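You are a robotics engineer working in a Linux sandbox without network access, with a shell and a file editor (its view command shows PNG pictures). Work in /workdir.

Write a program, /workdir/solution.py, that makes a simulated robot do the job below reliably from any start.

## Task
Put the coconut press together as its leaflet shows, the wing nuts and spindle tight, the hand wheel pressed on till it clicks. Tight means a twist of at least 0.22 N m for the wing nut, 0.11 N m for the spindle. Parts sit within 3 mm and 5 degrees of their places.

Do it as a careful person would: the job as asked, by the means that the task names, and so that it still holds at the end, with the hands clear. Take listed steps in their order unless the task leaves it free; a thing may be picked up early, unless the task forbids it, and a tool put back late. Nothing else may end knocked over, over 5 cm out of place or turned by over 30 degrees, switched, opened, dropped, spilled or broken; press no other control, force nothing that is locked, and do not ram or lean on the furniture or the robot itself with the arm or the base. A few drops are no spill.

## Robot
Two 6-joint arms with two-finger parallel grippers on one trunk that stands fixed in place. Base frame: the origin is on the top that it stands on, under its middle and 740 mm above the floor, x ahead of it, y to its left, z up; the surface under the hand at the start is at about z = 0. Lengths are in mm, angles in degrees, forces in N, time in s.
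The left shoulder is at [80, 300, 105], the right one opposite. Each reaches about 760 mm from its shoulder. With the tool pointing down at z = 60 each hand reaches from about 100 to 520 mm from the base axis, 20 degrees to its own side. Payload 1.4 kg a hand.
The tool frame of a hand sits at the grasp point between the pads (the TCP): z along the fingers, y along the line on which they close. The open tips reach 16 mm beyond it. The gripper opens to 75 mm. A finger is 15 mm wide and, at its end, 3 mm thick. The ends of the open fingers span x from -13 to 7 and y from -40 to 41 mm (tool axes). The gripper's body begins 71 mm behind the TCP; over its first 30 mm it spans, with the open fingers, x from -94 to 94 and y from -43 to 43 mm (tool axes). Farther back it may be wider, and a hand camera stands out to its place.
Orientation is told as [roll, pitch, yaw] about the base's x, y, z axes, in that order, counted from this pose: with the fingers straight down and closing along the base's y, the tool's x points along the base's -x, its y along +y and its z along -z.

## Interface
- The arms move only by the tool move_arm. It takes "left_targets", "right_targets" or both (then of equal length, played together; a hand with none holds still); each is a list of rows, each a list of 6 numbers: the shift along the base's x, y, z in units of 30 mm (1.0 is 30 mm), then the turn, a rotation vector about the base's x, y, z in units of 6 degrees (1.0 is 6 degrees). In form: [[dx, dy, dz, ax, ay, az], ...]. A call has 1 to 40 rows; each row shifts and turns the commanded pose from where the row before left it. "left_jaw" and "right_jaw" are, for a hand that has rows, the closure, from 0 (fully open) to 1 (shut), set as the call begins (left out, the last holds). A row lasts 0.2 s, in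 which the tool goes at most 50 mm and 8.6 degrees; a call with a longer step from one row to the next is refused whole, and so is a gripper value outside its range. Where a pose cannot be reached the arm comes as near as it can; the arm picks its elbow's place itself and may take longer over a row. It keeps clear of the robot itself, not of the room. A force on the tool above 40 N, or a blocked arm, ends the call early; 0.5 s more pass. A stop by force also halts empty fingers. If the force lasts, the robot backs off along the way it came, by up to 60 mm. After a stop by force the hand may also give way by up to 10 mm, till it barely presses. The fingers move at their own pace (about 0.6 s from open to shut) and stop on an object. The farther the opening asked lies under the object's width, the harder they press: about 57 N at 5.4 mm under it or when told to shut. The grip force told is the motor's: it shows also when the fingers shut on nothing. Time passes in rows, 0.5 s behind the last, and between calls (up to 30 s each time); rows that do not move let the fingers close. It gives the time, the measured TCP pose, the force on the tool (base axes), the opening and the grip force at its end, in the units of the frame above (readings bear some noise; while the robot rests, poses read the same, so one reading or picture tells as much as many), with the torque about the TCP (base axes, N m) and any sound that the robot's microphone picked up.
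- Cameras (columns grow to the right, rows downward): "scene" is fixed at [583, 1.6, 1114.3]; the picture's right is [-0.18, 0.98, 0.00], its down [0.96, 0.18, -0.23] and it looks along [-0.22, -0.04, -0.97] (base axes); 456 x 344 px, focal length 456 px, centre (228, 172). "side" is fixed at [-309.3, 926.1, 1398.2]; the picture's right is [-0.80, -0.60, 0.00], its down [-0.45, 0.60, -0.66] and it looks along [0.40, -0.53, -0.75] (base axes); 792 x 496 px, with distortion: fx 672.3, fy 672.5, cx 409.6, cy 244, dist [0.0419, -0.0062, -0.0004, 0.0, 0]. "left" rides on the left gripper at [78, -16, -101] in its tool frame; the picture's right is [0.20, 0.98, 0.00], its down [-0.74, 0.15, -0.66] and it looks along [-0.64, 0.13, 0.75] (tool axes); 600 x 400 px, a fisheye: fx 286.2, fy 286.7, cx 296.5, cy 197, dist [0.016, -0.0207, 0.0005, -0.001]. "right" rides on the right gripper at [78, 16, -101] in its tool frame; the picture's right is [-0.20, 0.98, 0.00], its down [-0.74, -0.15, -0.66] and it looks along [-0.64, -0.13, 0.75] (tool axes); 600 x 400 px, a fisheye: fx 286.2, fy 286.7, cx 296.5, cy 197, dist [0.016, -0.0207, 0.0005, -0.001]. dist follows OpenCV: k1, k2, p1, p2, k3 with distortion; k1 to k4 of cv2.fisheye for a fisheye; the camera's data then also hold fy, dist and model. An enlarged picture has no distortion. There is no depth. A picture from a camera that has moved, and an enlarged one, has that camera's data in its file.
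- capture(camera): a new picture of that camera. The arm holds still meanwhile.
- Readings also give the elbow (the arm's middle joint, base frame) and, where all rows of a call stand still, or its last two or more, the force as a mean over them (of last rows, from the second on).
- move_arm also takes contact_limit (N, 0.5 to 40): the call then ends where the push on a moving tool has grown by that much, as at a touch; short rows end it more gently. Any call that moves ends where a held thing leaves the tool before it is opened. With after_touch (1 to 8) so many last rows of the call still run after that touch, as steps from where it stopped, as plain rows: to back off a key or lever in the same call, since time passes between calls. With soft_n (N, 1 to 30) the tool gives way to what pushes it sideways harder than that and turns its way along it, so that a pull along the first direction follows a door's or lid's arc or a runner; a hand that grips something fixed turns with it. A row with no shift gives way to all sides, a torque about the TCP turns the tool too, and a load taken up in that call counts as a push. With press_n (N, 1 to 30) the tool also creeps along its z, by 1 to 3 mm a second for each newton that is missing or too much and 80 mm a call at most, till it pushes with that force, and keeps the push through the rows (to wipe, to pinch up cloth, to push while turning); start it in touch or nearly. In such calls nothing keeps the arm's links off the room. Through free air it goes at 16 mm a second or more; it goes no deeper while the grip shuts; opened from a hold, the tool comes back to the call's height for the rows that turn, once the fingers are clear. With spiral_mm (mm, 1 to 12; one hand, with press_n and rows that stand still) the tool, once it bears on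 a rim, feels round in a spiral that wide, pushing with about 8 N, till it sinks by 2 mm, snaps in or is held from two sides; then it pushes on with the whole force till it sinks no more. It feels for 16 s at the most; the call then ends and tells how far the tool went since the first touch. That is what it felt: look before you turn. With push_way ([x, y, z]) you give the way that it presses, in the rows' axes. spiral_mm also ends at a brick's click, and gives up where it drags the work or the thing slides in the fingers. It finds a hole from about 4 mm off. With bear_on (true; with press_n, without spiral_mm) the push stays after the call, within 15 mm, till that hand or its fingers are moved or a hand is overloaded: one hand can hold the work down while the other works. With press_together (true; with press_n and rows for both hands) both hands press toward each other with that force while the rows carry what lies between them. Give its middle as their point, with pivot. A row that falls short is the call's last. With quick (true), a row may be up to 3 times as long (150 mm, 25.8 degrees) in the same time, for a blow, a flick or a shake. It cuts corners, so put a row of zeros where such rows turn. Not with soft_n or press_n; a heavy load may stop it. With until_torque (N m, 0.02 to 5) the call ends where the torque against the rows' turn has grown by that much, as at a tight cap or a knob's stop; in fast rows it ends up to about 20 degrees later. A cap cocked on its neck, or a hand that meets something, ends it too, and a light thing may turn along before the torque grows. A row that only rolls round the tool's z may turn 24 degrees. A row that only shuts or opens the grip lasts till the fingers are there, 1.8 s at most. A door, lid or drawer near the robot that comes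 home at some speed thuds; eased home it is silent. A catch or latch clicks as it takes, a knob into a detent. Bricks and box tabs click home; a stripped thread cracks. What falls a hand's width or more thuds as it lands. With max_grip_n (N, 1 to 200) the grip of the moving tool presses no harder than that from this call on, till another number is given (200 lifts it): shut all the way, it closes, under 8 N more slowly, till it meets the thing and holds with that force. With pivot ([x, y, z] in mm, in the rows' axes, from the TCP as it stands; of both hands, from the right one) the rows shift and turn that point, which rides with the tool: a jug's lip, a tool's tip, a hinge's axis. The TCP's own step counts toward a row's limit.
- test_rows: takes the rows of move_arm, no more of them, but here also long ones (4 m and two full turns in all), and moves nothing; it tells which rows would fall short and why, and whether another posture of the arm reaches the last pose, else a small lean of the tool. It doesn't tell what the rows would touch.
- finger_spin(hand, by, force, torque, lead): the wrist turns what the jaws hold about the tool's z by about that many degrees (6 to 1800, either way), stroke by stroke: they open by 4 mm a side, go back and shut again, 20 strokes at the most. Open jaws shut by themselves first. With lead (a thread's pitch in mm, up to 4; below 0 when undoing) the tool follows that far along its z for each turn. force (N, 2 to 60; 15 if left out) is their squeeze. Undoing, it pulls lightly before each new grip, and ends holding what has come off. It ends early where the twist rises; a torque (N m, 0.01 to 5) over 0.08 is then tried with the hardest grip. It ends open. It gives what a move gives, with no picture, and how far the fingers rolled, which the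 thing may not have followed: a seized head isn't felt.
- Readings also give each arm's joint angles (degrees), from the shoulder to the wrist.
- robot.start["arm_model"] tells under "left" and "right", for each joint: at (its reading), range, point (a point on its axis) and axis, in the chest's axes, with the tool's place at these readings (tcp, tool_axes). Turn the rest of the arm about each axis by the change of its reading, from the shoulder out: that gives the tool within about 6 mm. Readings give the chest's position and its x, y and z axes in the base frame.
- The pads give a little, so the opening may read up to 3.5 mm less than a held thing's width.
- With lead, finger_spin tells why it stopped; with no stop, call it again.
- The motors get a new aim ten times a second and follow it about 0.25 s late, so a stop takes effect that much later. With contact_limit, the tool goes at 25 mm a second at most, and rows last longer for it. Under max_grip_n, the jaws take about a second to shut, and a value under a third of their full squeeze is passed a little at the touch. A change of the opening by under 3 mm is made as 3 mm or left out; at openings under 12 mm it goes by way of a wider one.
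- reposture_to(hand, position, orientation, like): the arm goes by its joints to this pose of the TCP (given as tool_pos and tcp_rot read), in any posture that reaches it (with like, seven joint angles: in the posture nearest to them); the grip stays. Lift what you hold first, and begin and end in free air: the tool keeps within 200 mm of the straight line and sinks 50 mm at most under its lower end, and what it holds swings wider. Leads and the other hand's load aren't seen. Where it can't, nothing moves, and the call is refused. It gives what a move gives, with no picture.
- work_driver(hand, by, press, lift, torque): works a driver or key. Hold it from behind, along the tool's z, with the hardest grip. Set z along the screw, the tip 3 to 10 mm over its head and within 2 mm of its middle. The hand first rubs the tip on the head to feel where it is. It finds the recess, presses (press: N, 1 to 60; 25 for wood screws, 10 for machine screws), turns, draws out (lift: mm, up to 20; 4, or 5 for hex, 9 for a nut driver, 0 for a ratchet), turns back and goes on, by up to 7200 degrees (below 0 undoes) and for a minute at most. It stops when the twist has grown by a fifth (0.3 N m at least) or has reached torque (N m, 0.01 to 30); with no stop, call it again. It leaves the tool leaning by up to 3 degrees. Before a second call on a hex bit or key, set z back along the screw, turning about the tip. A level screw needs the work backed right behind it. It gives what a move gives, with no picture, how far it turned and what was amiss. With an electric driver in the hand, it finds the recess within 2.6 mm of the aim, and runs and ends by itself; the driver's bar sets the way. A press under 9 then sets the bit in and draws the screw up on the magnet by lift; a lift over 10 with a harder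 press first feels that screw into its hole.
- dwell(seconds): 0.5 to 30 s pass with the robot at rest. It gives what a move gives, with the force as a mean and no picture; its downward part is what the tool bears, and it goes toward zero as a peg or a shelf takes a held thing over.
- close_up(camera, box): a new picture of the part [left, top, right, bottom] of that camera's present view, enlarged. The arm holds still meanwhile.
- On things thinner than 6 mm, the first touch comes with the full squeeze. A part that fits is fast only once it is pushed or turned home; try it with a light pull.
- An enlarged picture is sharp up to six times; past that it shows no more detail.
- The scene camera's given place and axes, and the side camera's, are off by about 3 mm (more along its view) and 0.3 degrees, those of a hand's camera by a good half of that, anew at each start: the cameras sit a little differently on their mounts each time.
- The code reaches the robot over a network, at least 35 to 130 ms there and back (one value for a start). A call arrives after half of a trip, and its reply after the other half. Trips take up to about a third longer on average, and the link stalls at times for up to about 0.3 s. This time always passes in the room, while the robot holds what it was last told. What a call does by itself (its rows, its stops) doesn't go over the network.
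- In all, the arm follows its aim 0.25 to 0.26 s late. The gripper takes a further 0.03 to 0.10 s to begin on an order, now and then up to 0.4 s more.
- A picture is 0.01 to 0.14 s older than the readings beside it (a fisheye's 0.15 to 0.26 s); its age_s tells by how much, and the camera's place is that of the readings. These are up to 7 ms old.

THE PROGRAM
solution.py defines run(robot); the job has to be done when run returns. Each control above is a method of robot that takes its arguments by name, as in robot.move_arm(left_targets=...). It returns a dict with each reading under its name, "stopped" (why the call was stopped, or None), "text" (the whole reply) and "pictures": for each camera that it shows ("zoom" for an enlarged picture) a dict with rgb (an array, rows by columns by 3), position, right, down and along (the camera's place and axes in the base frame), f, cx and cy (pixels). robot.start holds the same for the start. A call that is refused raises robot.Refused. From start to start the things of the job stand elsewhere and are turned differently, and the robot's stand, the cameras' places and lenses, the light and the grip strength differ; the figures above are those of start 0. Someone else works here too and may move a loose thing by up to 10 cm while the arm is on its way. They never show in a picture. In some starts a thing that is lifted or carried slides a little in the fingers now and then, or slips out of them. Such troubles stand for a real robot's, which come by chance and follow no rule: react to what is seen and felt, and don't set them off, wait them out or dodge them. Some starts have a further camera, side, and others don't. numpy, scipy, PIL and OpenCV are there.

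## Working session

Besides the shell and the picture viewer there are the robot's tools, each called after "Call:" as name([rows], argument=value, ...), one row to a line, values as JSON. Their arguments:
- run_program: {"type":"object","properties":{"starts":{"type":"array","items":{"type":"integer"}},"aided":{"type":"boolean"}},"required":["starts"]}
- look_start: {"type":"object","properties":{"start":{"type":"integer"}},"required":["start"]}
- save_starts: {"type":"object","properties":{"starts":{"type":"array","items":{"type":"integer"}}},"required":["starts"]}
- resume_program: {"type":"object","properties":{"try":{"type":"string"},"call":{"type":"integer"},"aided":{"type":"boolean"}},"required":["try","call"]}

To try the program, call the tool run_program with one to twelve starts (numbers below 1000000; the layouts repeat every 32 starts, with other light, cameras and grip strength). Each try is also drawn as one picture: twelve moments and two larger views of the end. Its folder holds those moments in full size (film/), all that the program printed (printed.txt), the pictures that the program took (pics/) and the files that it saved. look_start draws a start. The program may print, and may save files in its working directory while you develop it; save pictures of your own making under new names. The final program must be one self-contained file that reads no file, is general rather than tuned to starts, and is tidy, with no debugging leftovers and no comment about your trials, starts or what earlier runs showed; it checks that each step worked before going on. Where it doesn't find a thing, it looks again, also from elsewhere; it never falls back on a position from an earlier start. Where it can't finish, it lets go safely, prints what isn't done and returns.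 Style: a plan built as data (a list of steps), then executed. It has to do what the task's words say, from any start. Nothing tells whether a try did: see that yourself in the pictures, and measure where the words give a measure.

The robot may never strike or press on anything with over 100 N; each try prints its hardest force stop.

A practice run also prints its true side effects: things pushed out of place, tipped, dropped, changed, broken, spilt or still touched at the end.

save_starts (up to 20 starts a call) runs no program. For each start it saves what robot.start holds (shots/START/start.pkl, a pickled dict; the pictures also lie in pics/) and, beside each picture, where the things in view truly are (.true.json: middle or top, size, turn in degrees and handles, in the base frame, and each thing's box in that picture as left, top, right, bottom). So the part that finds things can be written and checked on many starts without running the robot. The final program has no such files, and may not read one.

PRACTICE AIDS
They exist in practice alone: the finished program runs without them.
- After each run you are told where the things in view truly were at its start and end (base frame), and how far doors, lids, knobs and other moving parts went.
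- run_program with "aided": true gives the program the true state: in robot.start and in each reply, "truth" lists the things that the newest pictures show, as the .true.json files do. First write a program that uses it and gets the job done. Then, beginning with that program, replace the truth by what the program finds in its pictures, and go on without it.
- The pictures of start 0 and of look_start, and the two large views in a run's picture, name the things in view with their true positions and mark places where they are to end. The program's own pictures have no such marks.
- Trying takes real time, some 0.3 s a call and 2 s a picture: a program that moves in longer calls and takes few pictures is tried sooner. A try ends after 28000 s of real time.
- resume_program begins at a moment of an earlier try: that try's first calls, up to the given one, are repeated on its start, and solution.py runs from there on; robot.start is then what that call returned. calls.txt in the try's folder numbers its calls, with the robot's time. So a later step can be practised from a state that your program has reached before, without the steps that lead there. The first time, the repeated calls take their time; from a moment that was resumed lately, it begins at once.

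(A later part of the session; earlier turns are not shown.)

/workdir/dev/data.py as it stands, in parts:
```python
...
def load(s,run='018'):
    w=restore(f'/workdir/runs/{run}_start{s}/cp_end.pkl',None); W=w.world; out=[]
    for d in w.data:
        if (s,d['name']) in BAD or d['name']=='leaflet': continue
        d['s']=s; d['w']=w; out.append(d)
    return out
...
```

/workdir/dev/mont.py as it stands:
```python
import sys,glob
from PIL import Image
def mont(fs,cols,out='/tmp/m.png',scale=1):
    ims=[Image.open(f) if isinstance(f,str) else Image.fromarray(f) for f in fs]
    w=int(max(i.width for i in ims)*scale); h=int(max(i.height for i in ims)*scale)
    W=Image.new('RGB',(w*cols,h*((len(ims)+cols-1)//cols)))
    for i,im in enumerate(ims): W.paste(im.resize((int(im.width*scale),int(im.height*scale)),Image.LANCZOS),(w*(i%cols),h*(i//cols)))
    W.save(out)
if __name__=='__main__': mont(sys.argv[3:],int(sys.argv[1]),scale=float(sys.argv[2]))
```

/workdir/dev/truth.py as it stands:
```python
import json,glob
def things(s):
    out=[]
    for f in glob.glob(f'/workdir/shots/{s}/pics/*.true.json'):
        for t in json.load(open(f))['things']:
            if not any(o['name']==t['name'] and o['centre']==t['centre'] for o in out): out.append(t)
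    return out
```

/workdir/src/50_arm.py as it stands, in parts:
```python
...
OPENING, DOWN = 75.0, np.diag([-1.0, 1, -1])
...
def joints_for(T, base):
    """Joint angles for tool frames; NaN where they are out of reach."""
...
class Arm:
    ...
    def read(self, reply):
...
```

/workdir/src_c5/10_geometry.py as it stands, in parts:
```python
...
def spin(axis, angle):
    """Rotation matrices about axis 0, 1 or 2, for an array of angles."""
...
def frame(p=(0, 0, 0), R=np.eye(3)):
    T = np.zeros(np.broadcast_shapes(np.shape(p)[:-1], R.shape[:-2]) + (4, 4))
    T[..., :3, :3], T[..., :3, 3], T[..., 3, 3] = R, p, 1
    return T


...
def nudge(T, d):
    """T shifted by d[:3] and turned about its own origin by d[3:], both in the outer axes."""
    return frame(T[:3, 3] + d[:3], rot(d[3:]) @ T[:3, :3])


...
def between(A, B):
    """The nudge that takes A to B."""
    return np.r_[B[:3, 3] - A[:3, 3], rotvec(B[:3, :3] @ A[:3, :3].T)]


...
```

View /workdir/runs/029_start12/film.png

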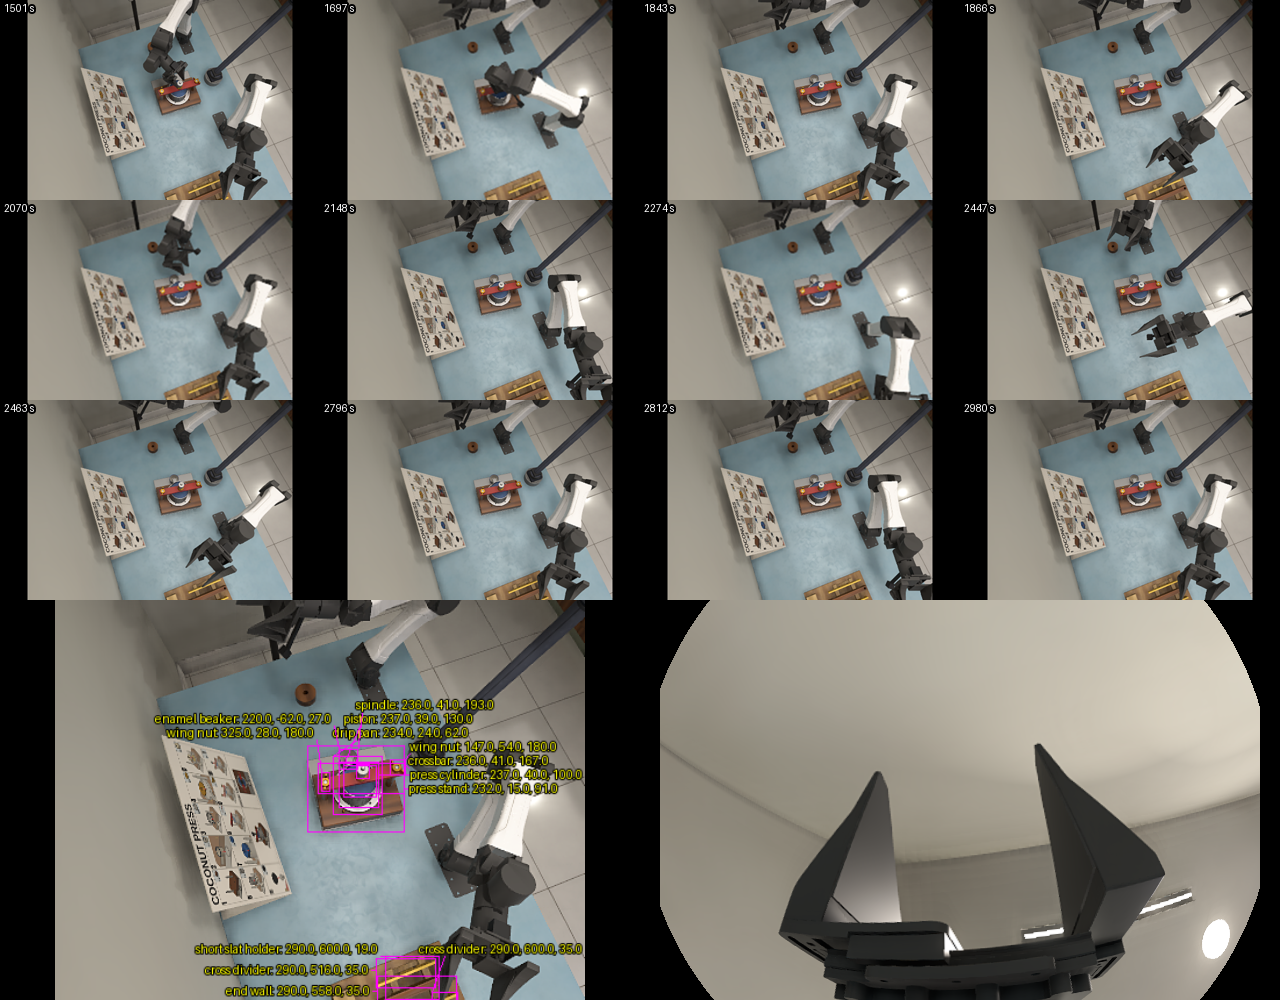

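```bash
cd /workdir && cat > /tmp/w.py <<'E'
exec(open('/workdir/dev/lib.py').read())
M=pickle.load(open('runs/029_start12/moves.pkl','rb'))
P=None
for n,name,k,r in M:
    if 964<=n<=993 and name=='move_arm':
        rows=np.array(k['right_targets'])*[30,30,30,6,6,6]
        roll,pitch,yaw=r['right_tcp_rot']; T=frame(r['right_tool_pos'],spin(2,yaw)@spin(1,pitch)@spin(0,roll)@DOWN)
        if P is None: P=T
        else:
            for d in rows: P=nudge(P,d)
        print(n,between(T,P),joints_for(T,np.array([60,-300,105.])),r.get('right_mean force'),r.get('heard'))
import json,glob
for f in sorted(glob.glob('runs/029_start12/pics/*.json'))[:3]: print(f)
E
python3 /tmp/w.py; grep -n "spindle" runs/026_start12/trace.txt | grep cmp | tail -2; ls runs/029_start12 | head -20
```

```text
965 [0. 0. 0. 0. 0. 0.] [67.36  1.72 76.65 64.07 17.03 30.61] [0.95, -1.59, 1.16] None
967 [-0.61 -1.18 -1.16 -0.17  0.01  0.13] [67.74  2.14 77.57 63.98 17.82 31.67] [1.15, -0.87, 2.55] None
969 [-6.98 -9.46 -4.34 -2.6   1.81  0.97] [67.94  2.28 77.68 64.32 18.59 33.66] [0.44, -5.18, -3.3] None
971 [-14.62 -22.55 -21.93  -7.61   4.63   1.71] [68.04  2.26 77.85 64.68 18.5  33.49] [1.57, -2.08, 3.07] None
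973 [-23.82 -38.12 -35.77 -13.     7.76   2.22] [68.05  2.39 77.88 64.87 18.22 33.36] [1.01, -2.35, 6.29] None
975 [-32.02 -51.77 -46.34 -17.16  11.52   2.22] [67.82  3.42 76.6  66.24 18.07 33.24] [0.01, -1.62, 10.71] None
977 [-40.08 -66.94 -52.69 -21.22  14.21   1.27] [67.9   4.1  76.38 66.79 18.21 33.29] [0.12, 0.31, 14.34] snap
979 [-44.28 -72.16 -57.5  -23.39  16.45   1.37] [67.82  5.34 75.42 67.95 18.09 33.78] [-0.08, -0.79, 16.53] None
981 [-44.95 -70.49 -67.11 -24.78  18.29   1.79] [67.62  5.76 74.98 68.36 17.7  33.62] [-3.62, -2.89, 20.54] None
983 [-46.3  -70.77 -75.3  -26.07  19.64   1.91] [67.54  6.1  74.57 68.73 17.36 33.42] [-4.64, -5.01, 23.31] None
985 [-50.29 -69.15 -94.98 -28.87  21.86   1.7 ] [67.45  5.62 73.12 68.74 17.71 33.93] [-5.44, -7.11, 26.75] None
987 [-43.25 -64.16 -93.31 -27.73  22.32   1.63] [65.74 11.4  64.17 76.68 14.78 34.19] None None
989 [-33.46 -55.15 -87.29 -20.74  25.68  -0.65] [64.35 20.14 50.56 87.79 12.07 39.45] [-17.9, -25.13, -18.41] None
991 [-10.37 -18.35 -87.99 -12.62  29.8   -5.75] [64.89 21.09 48.91 87.94 11.89 38.24] None None
992 [ -9.34 -16.26 -84.34 -11.8   29.38  -5.88] [64.94 20.99 49.79 87.85 11.91 38.29] [1.34, 3.58, 3.73] None
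runs/029_start12/pics/1001_zoom.json
runs/029_start12/pics/1003_zoom.json
runs/029_start12/pics/1006_zoom.json
20:896 1524 cmp spindle [236.34 30.45 193.52] err [-2.66 -1.55 0.52] yaw -8.38 -94.00 lean 0.27 0 at 896
calls.txt
cp_over_wheel.pkl
film
film.png
moves.pkl
ov0001.jpg
ov0002.jpg
ov0003.jpg
ov0004.jpg
ov0005.jpg
ov0006.jpg
ov0007.jpg
ov0008.jpg
ov0009.jpg
ov0010.jpg
ov0011.jpg
ov0012.jpg
ov0013.jpg
ov0014.jpg
ov0015.jpg
```

```bash
cd /workdir && wc -l src/*.py dev/*.py && cat dev/mk.sh
```

```text
    11 src/00_head.py
   214 src/10_geometry.py
   179 src/20_parts.py
   231 src/30_view.py
   101 src/40_belief.py
    44 src/45_hand.py
   296 src/50_arm.py
   339 src/60_world.py
   181 src/70_plan.py
   153 src/80_moves.py
   320 src/85_skills.py
   136 src/87_thread.py
    57 src/90_main.py
    74 dev/ba.py
    82 dev/base0.py
    25 dev/c_stage1.py
    40 dev/campose.py
    15 dev/cmp.py
    24 dev/colours.py
    24 dev/data.py
    30 dev/errfit.py
    37 dev/fingers.py
    24 dev/grid.py
    69 dev/harness.py
    33 dev/lib.py
    62 dev/measure.py
     9 dev/mont.py
    15 dev/moves.py
    15 dev/plot.py
    34 dev/shapes0.py
    61 dev/shapes1.py
    43 dev/t_collect.py
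    14 dev/t_fric.py
    29 dev/t_nut.py
    48 dev/t_nut2.py
    18 dev/t_nut3.py
    15 dev/t_plan.py
    17 dev/t_rows.py
    23 dev/t_servo.py
    22 dev/t_sp.py
    10 dev/t_start.py
    27 dev/t_stiff.py
    32 dev/t_wh.py
     7 dev/truth.py
  3240 total
#!/bin/bash
# mk.sh test.py [extra line]: build a development solution.py
cd /workdir; (for f in src/*.py; do cat $f; echo; echo; done; cat dev/harness.py; cat $1; echo "$2") > solution.py; python3 -c "import ast;ast.parse(open('/workdir/solution.py').read())"
```

```bash
cd /workdir && cat src/00_head.py src/50_arm.py
```

```text
import collections
import copy
import functools
import itertools

import cv2
import numpy as np
from scipy import ndimage
from scipy.sparse.csgraph import dijkstra
from scipy.spatial import ConvexHull

# ---------------------------------------------------------------- the arms

LINKS, BEND, TCP = np.array([264.0, 252.25, 73.98]), 13.755, np.array([44.0, 0.0, 166.33])
LOW, HIGH = np.array([-145, -88, 25, -88, -88, -118.0]), np.array([145, 118, 175, 88, 88, 118.0])
OPENING, DOWN = 75.0, np.diag([-1.0, 1, -1])
REST = np.array([0, -45, 135, -25, 0, 0.0])
PARKED = {"left": REST + [45, 0, 0, 0, 0, 0], "right": REST}


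def chain(q, base, links=LINKS):
    """Tool frames, wrist frames and the places of shoulder, elbow and wrist hinge, for joint angles q.

    The joints are: turn of the arm, shoulder, elbow, wrist pitch, wrist side, roll.
    """
    swing = spin(2, q[..., 0])
    pitch = [q[..., 1], q[..., 1] + q[..., 2] - BEND, q[..., 1] + q[..., 2] + q[..., 3]]
    points = [base + 20 * swing[..., 0]]
    for angle, length in zip(pitch, links):
        R = swing @ spin(1, angle)
        points.append(points[-1] + length * R[..., 2])
    tool = R @ spin(0, q[..., 4]) @ spin(2, q[..., 5])
    return frame(points[3] + tool @ TCP, tool), frame(points[3], R), points[:3]


def joints_for(T, base):
    """Joint angles for tool frames; NaN where they are out of reach."""
    W = T[..., :3, 3] - T[..., :3, :3] @ TCP - base
    swing = np.degrees(np.arctan2(W[..., 1], W[..., 0]))
    M = spin(2, -swing) @ T[..., :3, :3]
    pitch = (np.arctan2(M[..., 0, 2], M[..., 2, 2]) + np.pi / 2) % (2 * np.pi) - np.pi / 2
    r = np.hypot(W[..., 0], W[..., 1]) - 20 - LINKS[2] * np.sin(pitch)
    z = W[..., 2] - LINKS[2] * np.cos(pitch)
    with np.errstate(invalid="ignore"):
        bend = np.arccos((r * r + z * z - LINKS[0] ** 2 - LINKS[1] ** 2) / (2 * LINKS[0] * LINKS[1]))
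    lean = np.arctan2(r, z) - np.arctan2(LINKS[1] * np.sin(bend), LINKS[0] + LINKS[1] * np.cos(bend))
    lean, bend, pitch = np.degrees([lean, bend, pitch])
    return np.stack([swing, lean, bend + BEND, pitch - lean - bend - BEND,
                     np.degrees(np.arcsin(-M[..., 1, 2].clip(-1, 1))),
                     np.degrees(np.arctan2(M[..., 1, 0], M[..., 1, 1]))], -1)


class Drag:
    """How far the motors' aims have to lead the joints, for friction and for the load in the hand.

    The state holds corrections to the width and to the middle of each joint's dead band,
    the offset of the robot's own commanded pose from the aim, and the load in kg.
    """
    BAND, BAND_PER_TORQUE = np.array([0.46, 0.5, 0.47, 1.05, 1.01, 0.8]), np.array([0, 0.15, 0.14, 0.26, 0.29, 0])
    DROOP, STIFFNESS = np.array([0, 0.02, 0.04, 0.06, 0, 0]), np.array([100, 100, 90, 8, 8, 8.0])
    DRIFT = np.repeat([0.005, 0.03, 0.12, 0.02, 0], [6, 6, 3, 3, 1])

    def __init__(self, arm):
        self.arm, self.x = arm, np.zeros(19)
        self.P = np.diag(np.repeat([0.12, 0.12, 0.6, 0.15, 0], [6, 6, 3, 3, 1]) ** 2)

    def model(self, q, way):
        """The usual lead of joints that turn that way at q, and how it depends on the state."""
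        torques, J = self.arm.weight_torques(*q), self.arm.levers(q)[1]
        usual = way * (self.BAND + self.BAND_PER_TORQUE * np.abs(torques)) - self.DROOP * torques
        return usual, np.c_[np.diag(way), np.eye(6), inv(np.vstack([np.radians(J[:3]), J[3:]])), self.give(q, 9.81 * Z)]

    def give(self, q, force, point=np.zeros(3)):
        """The further lead at which a point of the tool exerts a force."""
        T, J = self.arm.levers(q)
        return np.degrees(J.T @ np.r_[force, np.cross(T[:3, :3] @ point, force)] / 1000 / self.STIFFNESS)

    def lead(self, q, way):
        usual, H = self.model(q, way * np.ones(6))
        return usual + H @ self.x

    def band(self, q, share=1.0):
        return self.lead(q, -share), self.lead(q, share)

    def reset(self, at, value, sigma):
        self.x[at], self.P[at], self.P[:, at] = value, 0, 0
        self.P[at, at] = np.square(sigma)

    def carry(self, load):
        self.reset(18, load, load)

    def learn(self, q, way, lead):
        """Take in the lead with which the joints that were turned have come to rest in free air."""
        self.P += np.diag(self.DRIFT ** 2)
        H, miss = self.model(q, way)[1][way != 0], (lead - self.lead(q, way))[way != 0]
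        spread = H @ self.P @ H.T
        noise = np.maximum(0.23 ** 2, miss ** 2 / 5 - np.diag(spread))
        gain = self.P @ H.T @ inv(spread + np.diag(noise))
        self.x, self.P = self.x + gain @ miss, self.P - gain @ H @ self.P


class Arm:
    """One arm: where its tool truly is, and moves that allow for the friction in its soft joints."""
    ERRORS = np.r_[1, 1.5, 1.5, 2.5, 2.5, 2.5,                 # zero points of the joints
                   0.02, 0.08, 0.08, 0.4, 0.4, 0.2,            # sag per N m
                   0.06, 0.03, 0.03, 0.05, 0.06, 0.06,         # backlash
                   4, 3, 2, 0.3, 0.5, 0.01,                    # place of the base
                   1.2, 1.2, 0.8]                              # link lengths
    BACKLASH = np.array([0.13, 0.02, 0.01, 0.05, 0.14, 0.1])
    WANDER = np.array([0.6, 0.6, 0.6, 0.13, 0.13, 0.13])
    JERK = np.array([0.07, 0.2, 0.25, 0.15, 0.13, 0.13])       # scatter of a small step

    def __init__(self, robot, name, belief):
        self.robot, self.name, self.belief = robot, name, belief
        axes = robot.start["arm_model"][name]["point"]
        self.base = np.array(robot.start["chest position"]) + [axes[0][0], axes[0][1], axes[1][2]]
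        self.keys = [name + " joints", name + " wander"]
        belief.restart(self.keys[0], self.ERRORS)
        belief.restart(self.keys[1], self.WANDER)
        self.slack, self.q, self.other, self.calibrated = np.zeros(6), None, None, False
        self.held, self.opening, self.barred = None, OPENING, []       # barred: tool poses that did not work
        self.read(robot.start)
        self.aim, self.drag = self.q.copy(), Drag(self)
        self.camera = Thing(belief, name).put(inv(self.told) @ View(robot.start["pictures"][name]).pose,
                                              [1.8, 1.8, 1.8, 0.22, 0.22, 0.22], self)
        eye, along = self.camera.local[:3, 3], self.camera.local[:3, 2]
        self.camera_balls = np.vstack([row_of_balls((-15, 0, -120), eye - 15 * along, 8, 7),
                                       [(*(eye - 10 * along), 20)]])

    def read(self, reply):
        get = lambda key: reply[f"{self.name}_{key}"]
        roll, pitch, yaw = get("tcp_rot")
        self.told = frame(get("tool_pos"), spin(2, yaw) @ spin(1, pitch) @ spin(0, roll) @ DOWN)
        self.gap, self.squeeze = get("finger_gap"), get("grip_force")
        self.force = np.array(reply.get(self.name + "_mean force", get("force")))
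        self.torque, self.reply = np.array(get("ft_torque")), reply
        self.passed(joints_for(self.told, self.base))

    def passed(self, q):
        if self.q is not None:
            self.slack = (self.slack + (q - self.q) / 0.2).clip(-1, 1)
            keep = np.exp(-(np.abs(q - self.q) @ [6, 6, 5, 4, 3, 1.5]) / 200)
            self.belief.loosen(self.keys[1], self.WANDER * np.sqrt(1 - keep ** 2), keep)
        self.q = q

    def levers(self, q):
        """Tool frame, and its motion per radian of each joint (6 x 6; mm and radians)."""
        T, wrist, (shoulder, elbow, hinge) = chain(q, self.base)
        axes = np.array([Z, wrist[:3, 1], wrist[:3, 1], wrist[:3, 1], wrist[:3, 0], T[:3, 2]])
        pivots = np.array([self.base, shoulder, elbow, hinge, wrist[:3, 3], wrist[:3, 3]])
        return T, np.vstack([np.cross(axes, T[:3, 3] - pivots).T, axes.T])

    @functools.lru_cache(8)
    def weight_torques(self, *q):
        T, J = self.levers(np.array(q))
        down = np.array([0, 0, -0.00981])
        torques = J.T @ np.r_[down, np.cross(T[:3, :3] @ [-35, 0, -110], down)]
        upper, fore = np.sin(np.radians([q[1], q[1] + q[2] - BEND]))
        return torques + [0, 1.67 * fore + 4.5 * upper, 1.67 * fore, 0, 0, 0]

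    def pose(self, q=None):
        """Where the tool truly is when the motors read q."""
        q, e = self.q if q is None else q, self.belief[self.keys[0]]
        bent = q + e[:6] + e[6:12] * self.weight_torques(*q) - (self.BACKLASH + e[12:18]) * self.slack
        T = chain(bent, np.zeros(3), LINKS + e[24:])[0]
        return nudge(frame(self.base + e[18:21], rot(e[21:24])) @ T, self.belief[self.keys[1]])

    def readings_for(self, T):
        """The motor readings at which the tool truly is at T."""
        q = joints_for(T, self.base)
        for _ in range(4):
            if np.isnan(q).any():
                raise Trouble("out of reach")
            q = joints_for(nudge(chain(q, self.base)[0], between(self.pose(q), T)), self.base)
        if np.isnan(q).any():
            raise Trouble("out of reach")
        return q

    @property
    def bias(self):
        """True joint angles less the readings."""
        return self.belief[self.keys[0]][:6]

    def ease(self, q):
        """How far true joint angles stay from their limits, in degrees (NaN counts as far beyond)."""
        wrist = chain(q, self.base)[1][..., :2, 3] - self.base[:2]
        room = np.minimum(q - self.bias - LOW, HIGH - q + self.bias).min(-1)
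        return np.nan_to_num(np.minimum(room, (np.linalg.norm(wrist, axis=-1) - 90) / 4), nan=-99)

    def balls(self, q, gap):
        """The bulk of the arm for true joint angles q (one set or many); the last two are at the shoulder."""
        tool, wrist, (shoulder, elbow, hinge) = chain(q, self.base)
        links = [np.concatenate([a + (b - a) * t, np.full(a.shape[:-1] + (1,), 46)], -1)
                 for a, b in ((elbow, hinge), (shoulder, elbow)) for t in (1, 0.8, 0.6, 0.4, 0.2)]
        return np.concatenate([placed(tool, np.vstack([hand_balls(gap), self.camera_balls])),
                               placed(wrist, WRIST_BALLS), np.stack(links, -2)], -2)

    def bulk(self):
        """The bulk of the arm as it stands."""
        return self.balls(joints_for(self.pose(), self.base), self.gap)

    def rows(self, aims):
        rows = []
        for last, aim in zip([self.aim, *aims], aims):
            for count in itertools.count(1):
                poses = chain(np.linspace(last, aim, count + 1), self.base)[0]
                steps = np.array([between(a, b) for a, b in zip(poses, poses[1:])])
                if (np.linalg.norm(steps.reshape(-1, 2, 3), axis=2) < [48, 8.4]).all():
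                    break
            rows += (steps / [30, 30, 30, 6, 6, 6]).tolist()
        return rows

    def reaches(self, path):
        """Will the robot let the arm go through these readings, and on by the lead at their end?"""
        lead = self.drag.lead(path[-1], np.sign(path[-1] - self.q))
        rows = self.rows([*path, path[-1] + lead])[:40]
        return "short" not in self.robot.test_rows(**{self.name + "_targets": rows})["text"]

    def send(self, aims, gap=None, **options):
        """Play the motors' aims, one for each row; false if the robot stopped the move."""
        aims = np.clip(aims, LOW + 0.3, HIGH - 0.3)
        rows = self.rows(aims)
        if gap is not None:
            options[self.name + "_jaw"] = float(np.clip(1 - gap / OPENING, 0, 1))
        for start in range(0, len(rows), 40):
            try:
                self.read(self.robot.move_arm(**{self.name + "_targets": rows[start:start + 40]}, **options))
            except self.robot.Refused as refusal:
                raise Trouble(f"the robot refused a move: {refusal}")
            if self.reply["stopped"]:
                trace("stopped", self.reply["stopped"])
                for arm in (self, self.other):
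                    arm.halted(self.reply)
                return False
        self.aim = aims[-1]
        return True

    def halted(self, reply):
        """After a stop the robot aims both arms at where they stand."""
        self.drag.reset(np.arange(12, 18), 0, np.repeat([3, 0.8] if reply is self.reply else [0.6, 0.15], 3))
        self.read(reply)
        self.aim = self.q.copy()

    def follow(self, path, pace=36, wait=0, still=1, free=True, **options):
        """Move through the readings in path at pace (mm a row), each aim leading its joint by the friction.

        A move through free air also shows how large that lead has to be.
        """
        path = np.vstack([self.q, path])
        run = np.r_[0, np.cumsum(np.abs(np.diff(path, axis=0) * [7, 7, 6, 5, 5, 5]).max(1))]
        left, marks = 0.0, []
        while left < run[-1] - 0.5 or not marks:
            marks.insert(0, run[-1] - left)
            left += min(pace, 2.5 + 0.9 * left, 6 + 0.8 * (run[-1] - left))
        aims, last, turned_at, way = [], self.q, self.q, np.zeros(6)
        offset = (self.aim - self.q).clip(*self.drag.band(self.q, 1.2))
        for point in np.array([np.interp(marks, run, path[:, j]) for j in range(6)]).T:
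            moving = np.abs(point - last) > 0.04
            now = np.where(moving, np.sign(point - last), way)
            turned_at, last, way = np.where(now != way, last, turned_at), np.where(moving, point, last), now
            offset = np.where(moving, self.drag.lead(point, way), offset)
            aims.append(last + offset)
        self.passed(turned_at)
        done = self.send([self.aim] * wait + aims + aims[-1:] * still, **options)
        if done and free:
            self.drag.learn(self.q, way * (np.abs(last - turned_at) > 0.25), self.aim - self.q)
        return done

    def correction(self, goal, point, tolerance):
        """The joint step that best takes the tool to goal, judged at a point of the tool; and how far off it is.

        Each joint that moves adds a jerk of its own, so only those move that do more good than harm.
        """
        T, J = self.levers(self.q)
        lever, now = T[:3, :3] @ point, self.pose()
        J = np.vstack([np.radians(J[:3] + np.cross(J[3:].T, lever).T), J[3:]]) / tolerance[:, None]
        miss = np.r_[apply(goal, point) - apply(now, point), between(now, goal)[3:]] / tolerance
        choices = []
        for moved in itertools.product((0, 1), repeat=6):
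            A = J * moved
            step = np.linalg.solve(A.T @ A + 0.02 * np.eye(6), A.T @ miss)
            jerk = self.JERK * np.where(step * (self.aim - self.q) > 0, 1, 1.4)
            choices.append((((miss - A @ step) ** 2).sum() + ((A * jerk) ** 2).sum() * 0.7, *step))
        return np.array(min(choices)[1:]), np.abs(miss).max()

    def settle(self, goal, point, tolerance, tries=6):
        """Correct the tool's pose in free air; gives the number of steps, and the miss in multiples of tolerance."""
        for count in range(tries + 1):
            step, off = self.correction(goal, point, np.array(tolerance))
            if off < 1 or not step.any() or count == tries:
                trace("settle", count, np.r_[apply(goal, point) - apply(self.pose(), point), between(self.pose(), goal)[3:]])
                return count, off
            self.glide(self.q + step, pace=10)

    def glide(self, path, **options):
        if not self.follow(path, **options):
            raise Trouble("the arm was stopped: " + self.reply["stopped"])

    def line(self, goal, spacing=15):
        """Readings along the straight way from here to goal."""
        start, way = self.pose(), between(self.pose(), goal)
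        count = int(max(np.linalg.norm(way[:3]) / spacing, np.linalg.norm(way[3:]) / 10)) + 1
        return [self.readings_for(nudge(start, way * (k + 1) / count)) for k in range(count)]

    def jaws(self, gap, rows=2, **options):
        """Set the fingers, with the arm at ease."""
        return self.send([self.q + (self.aim - self.q).clip(*self.drag.band(self.q, 0.7))] * rows, gap, **options)
```

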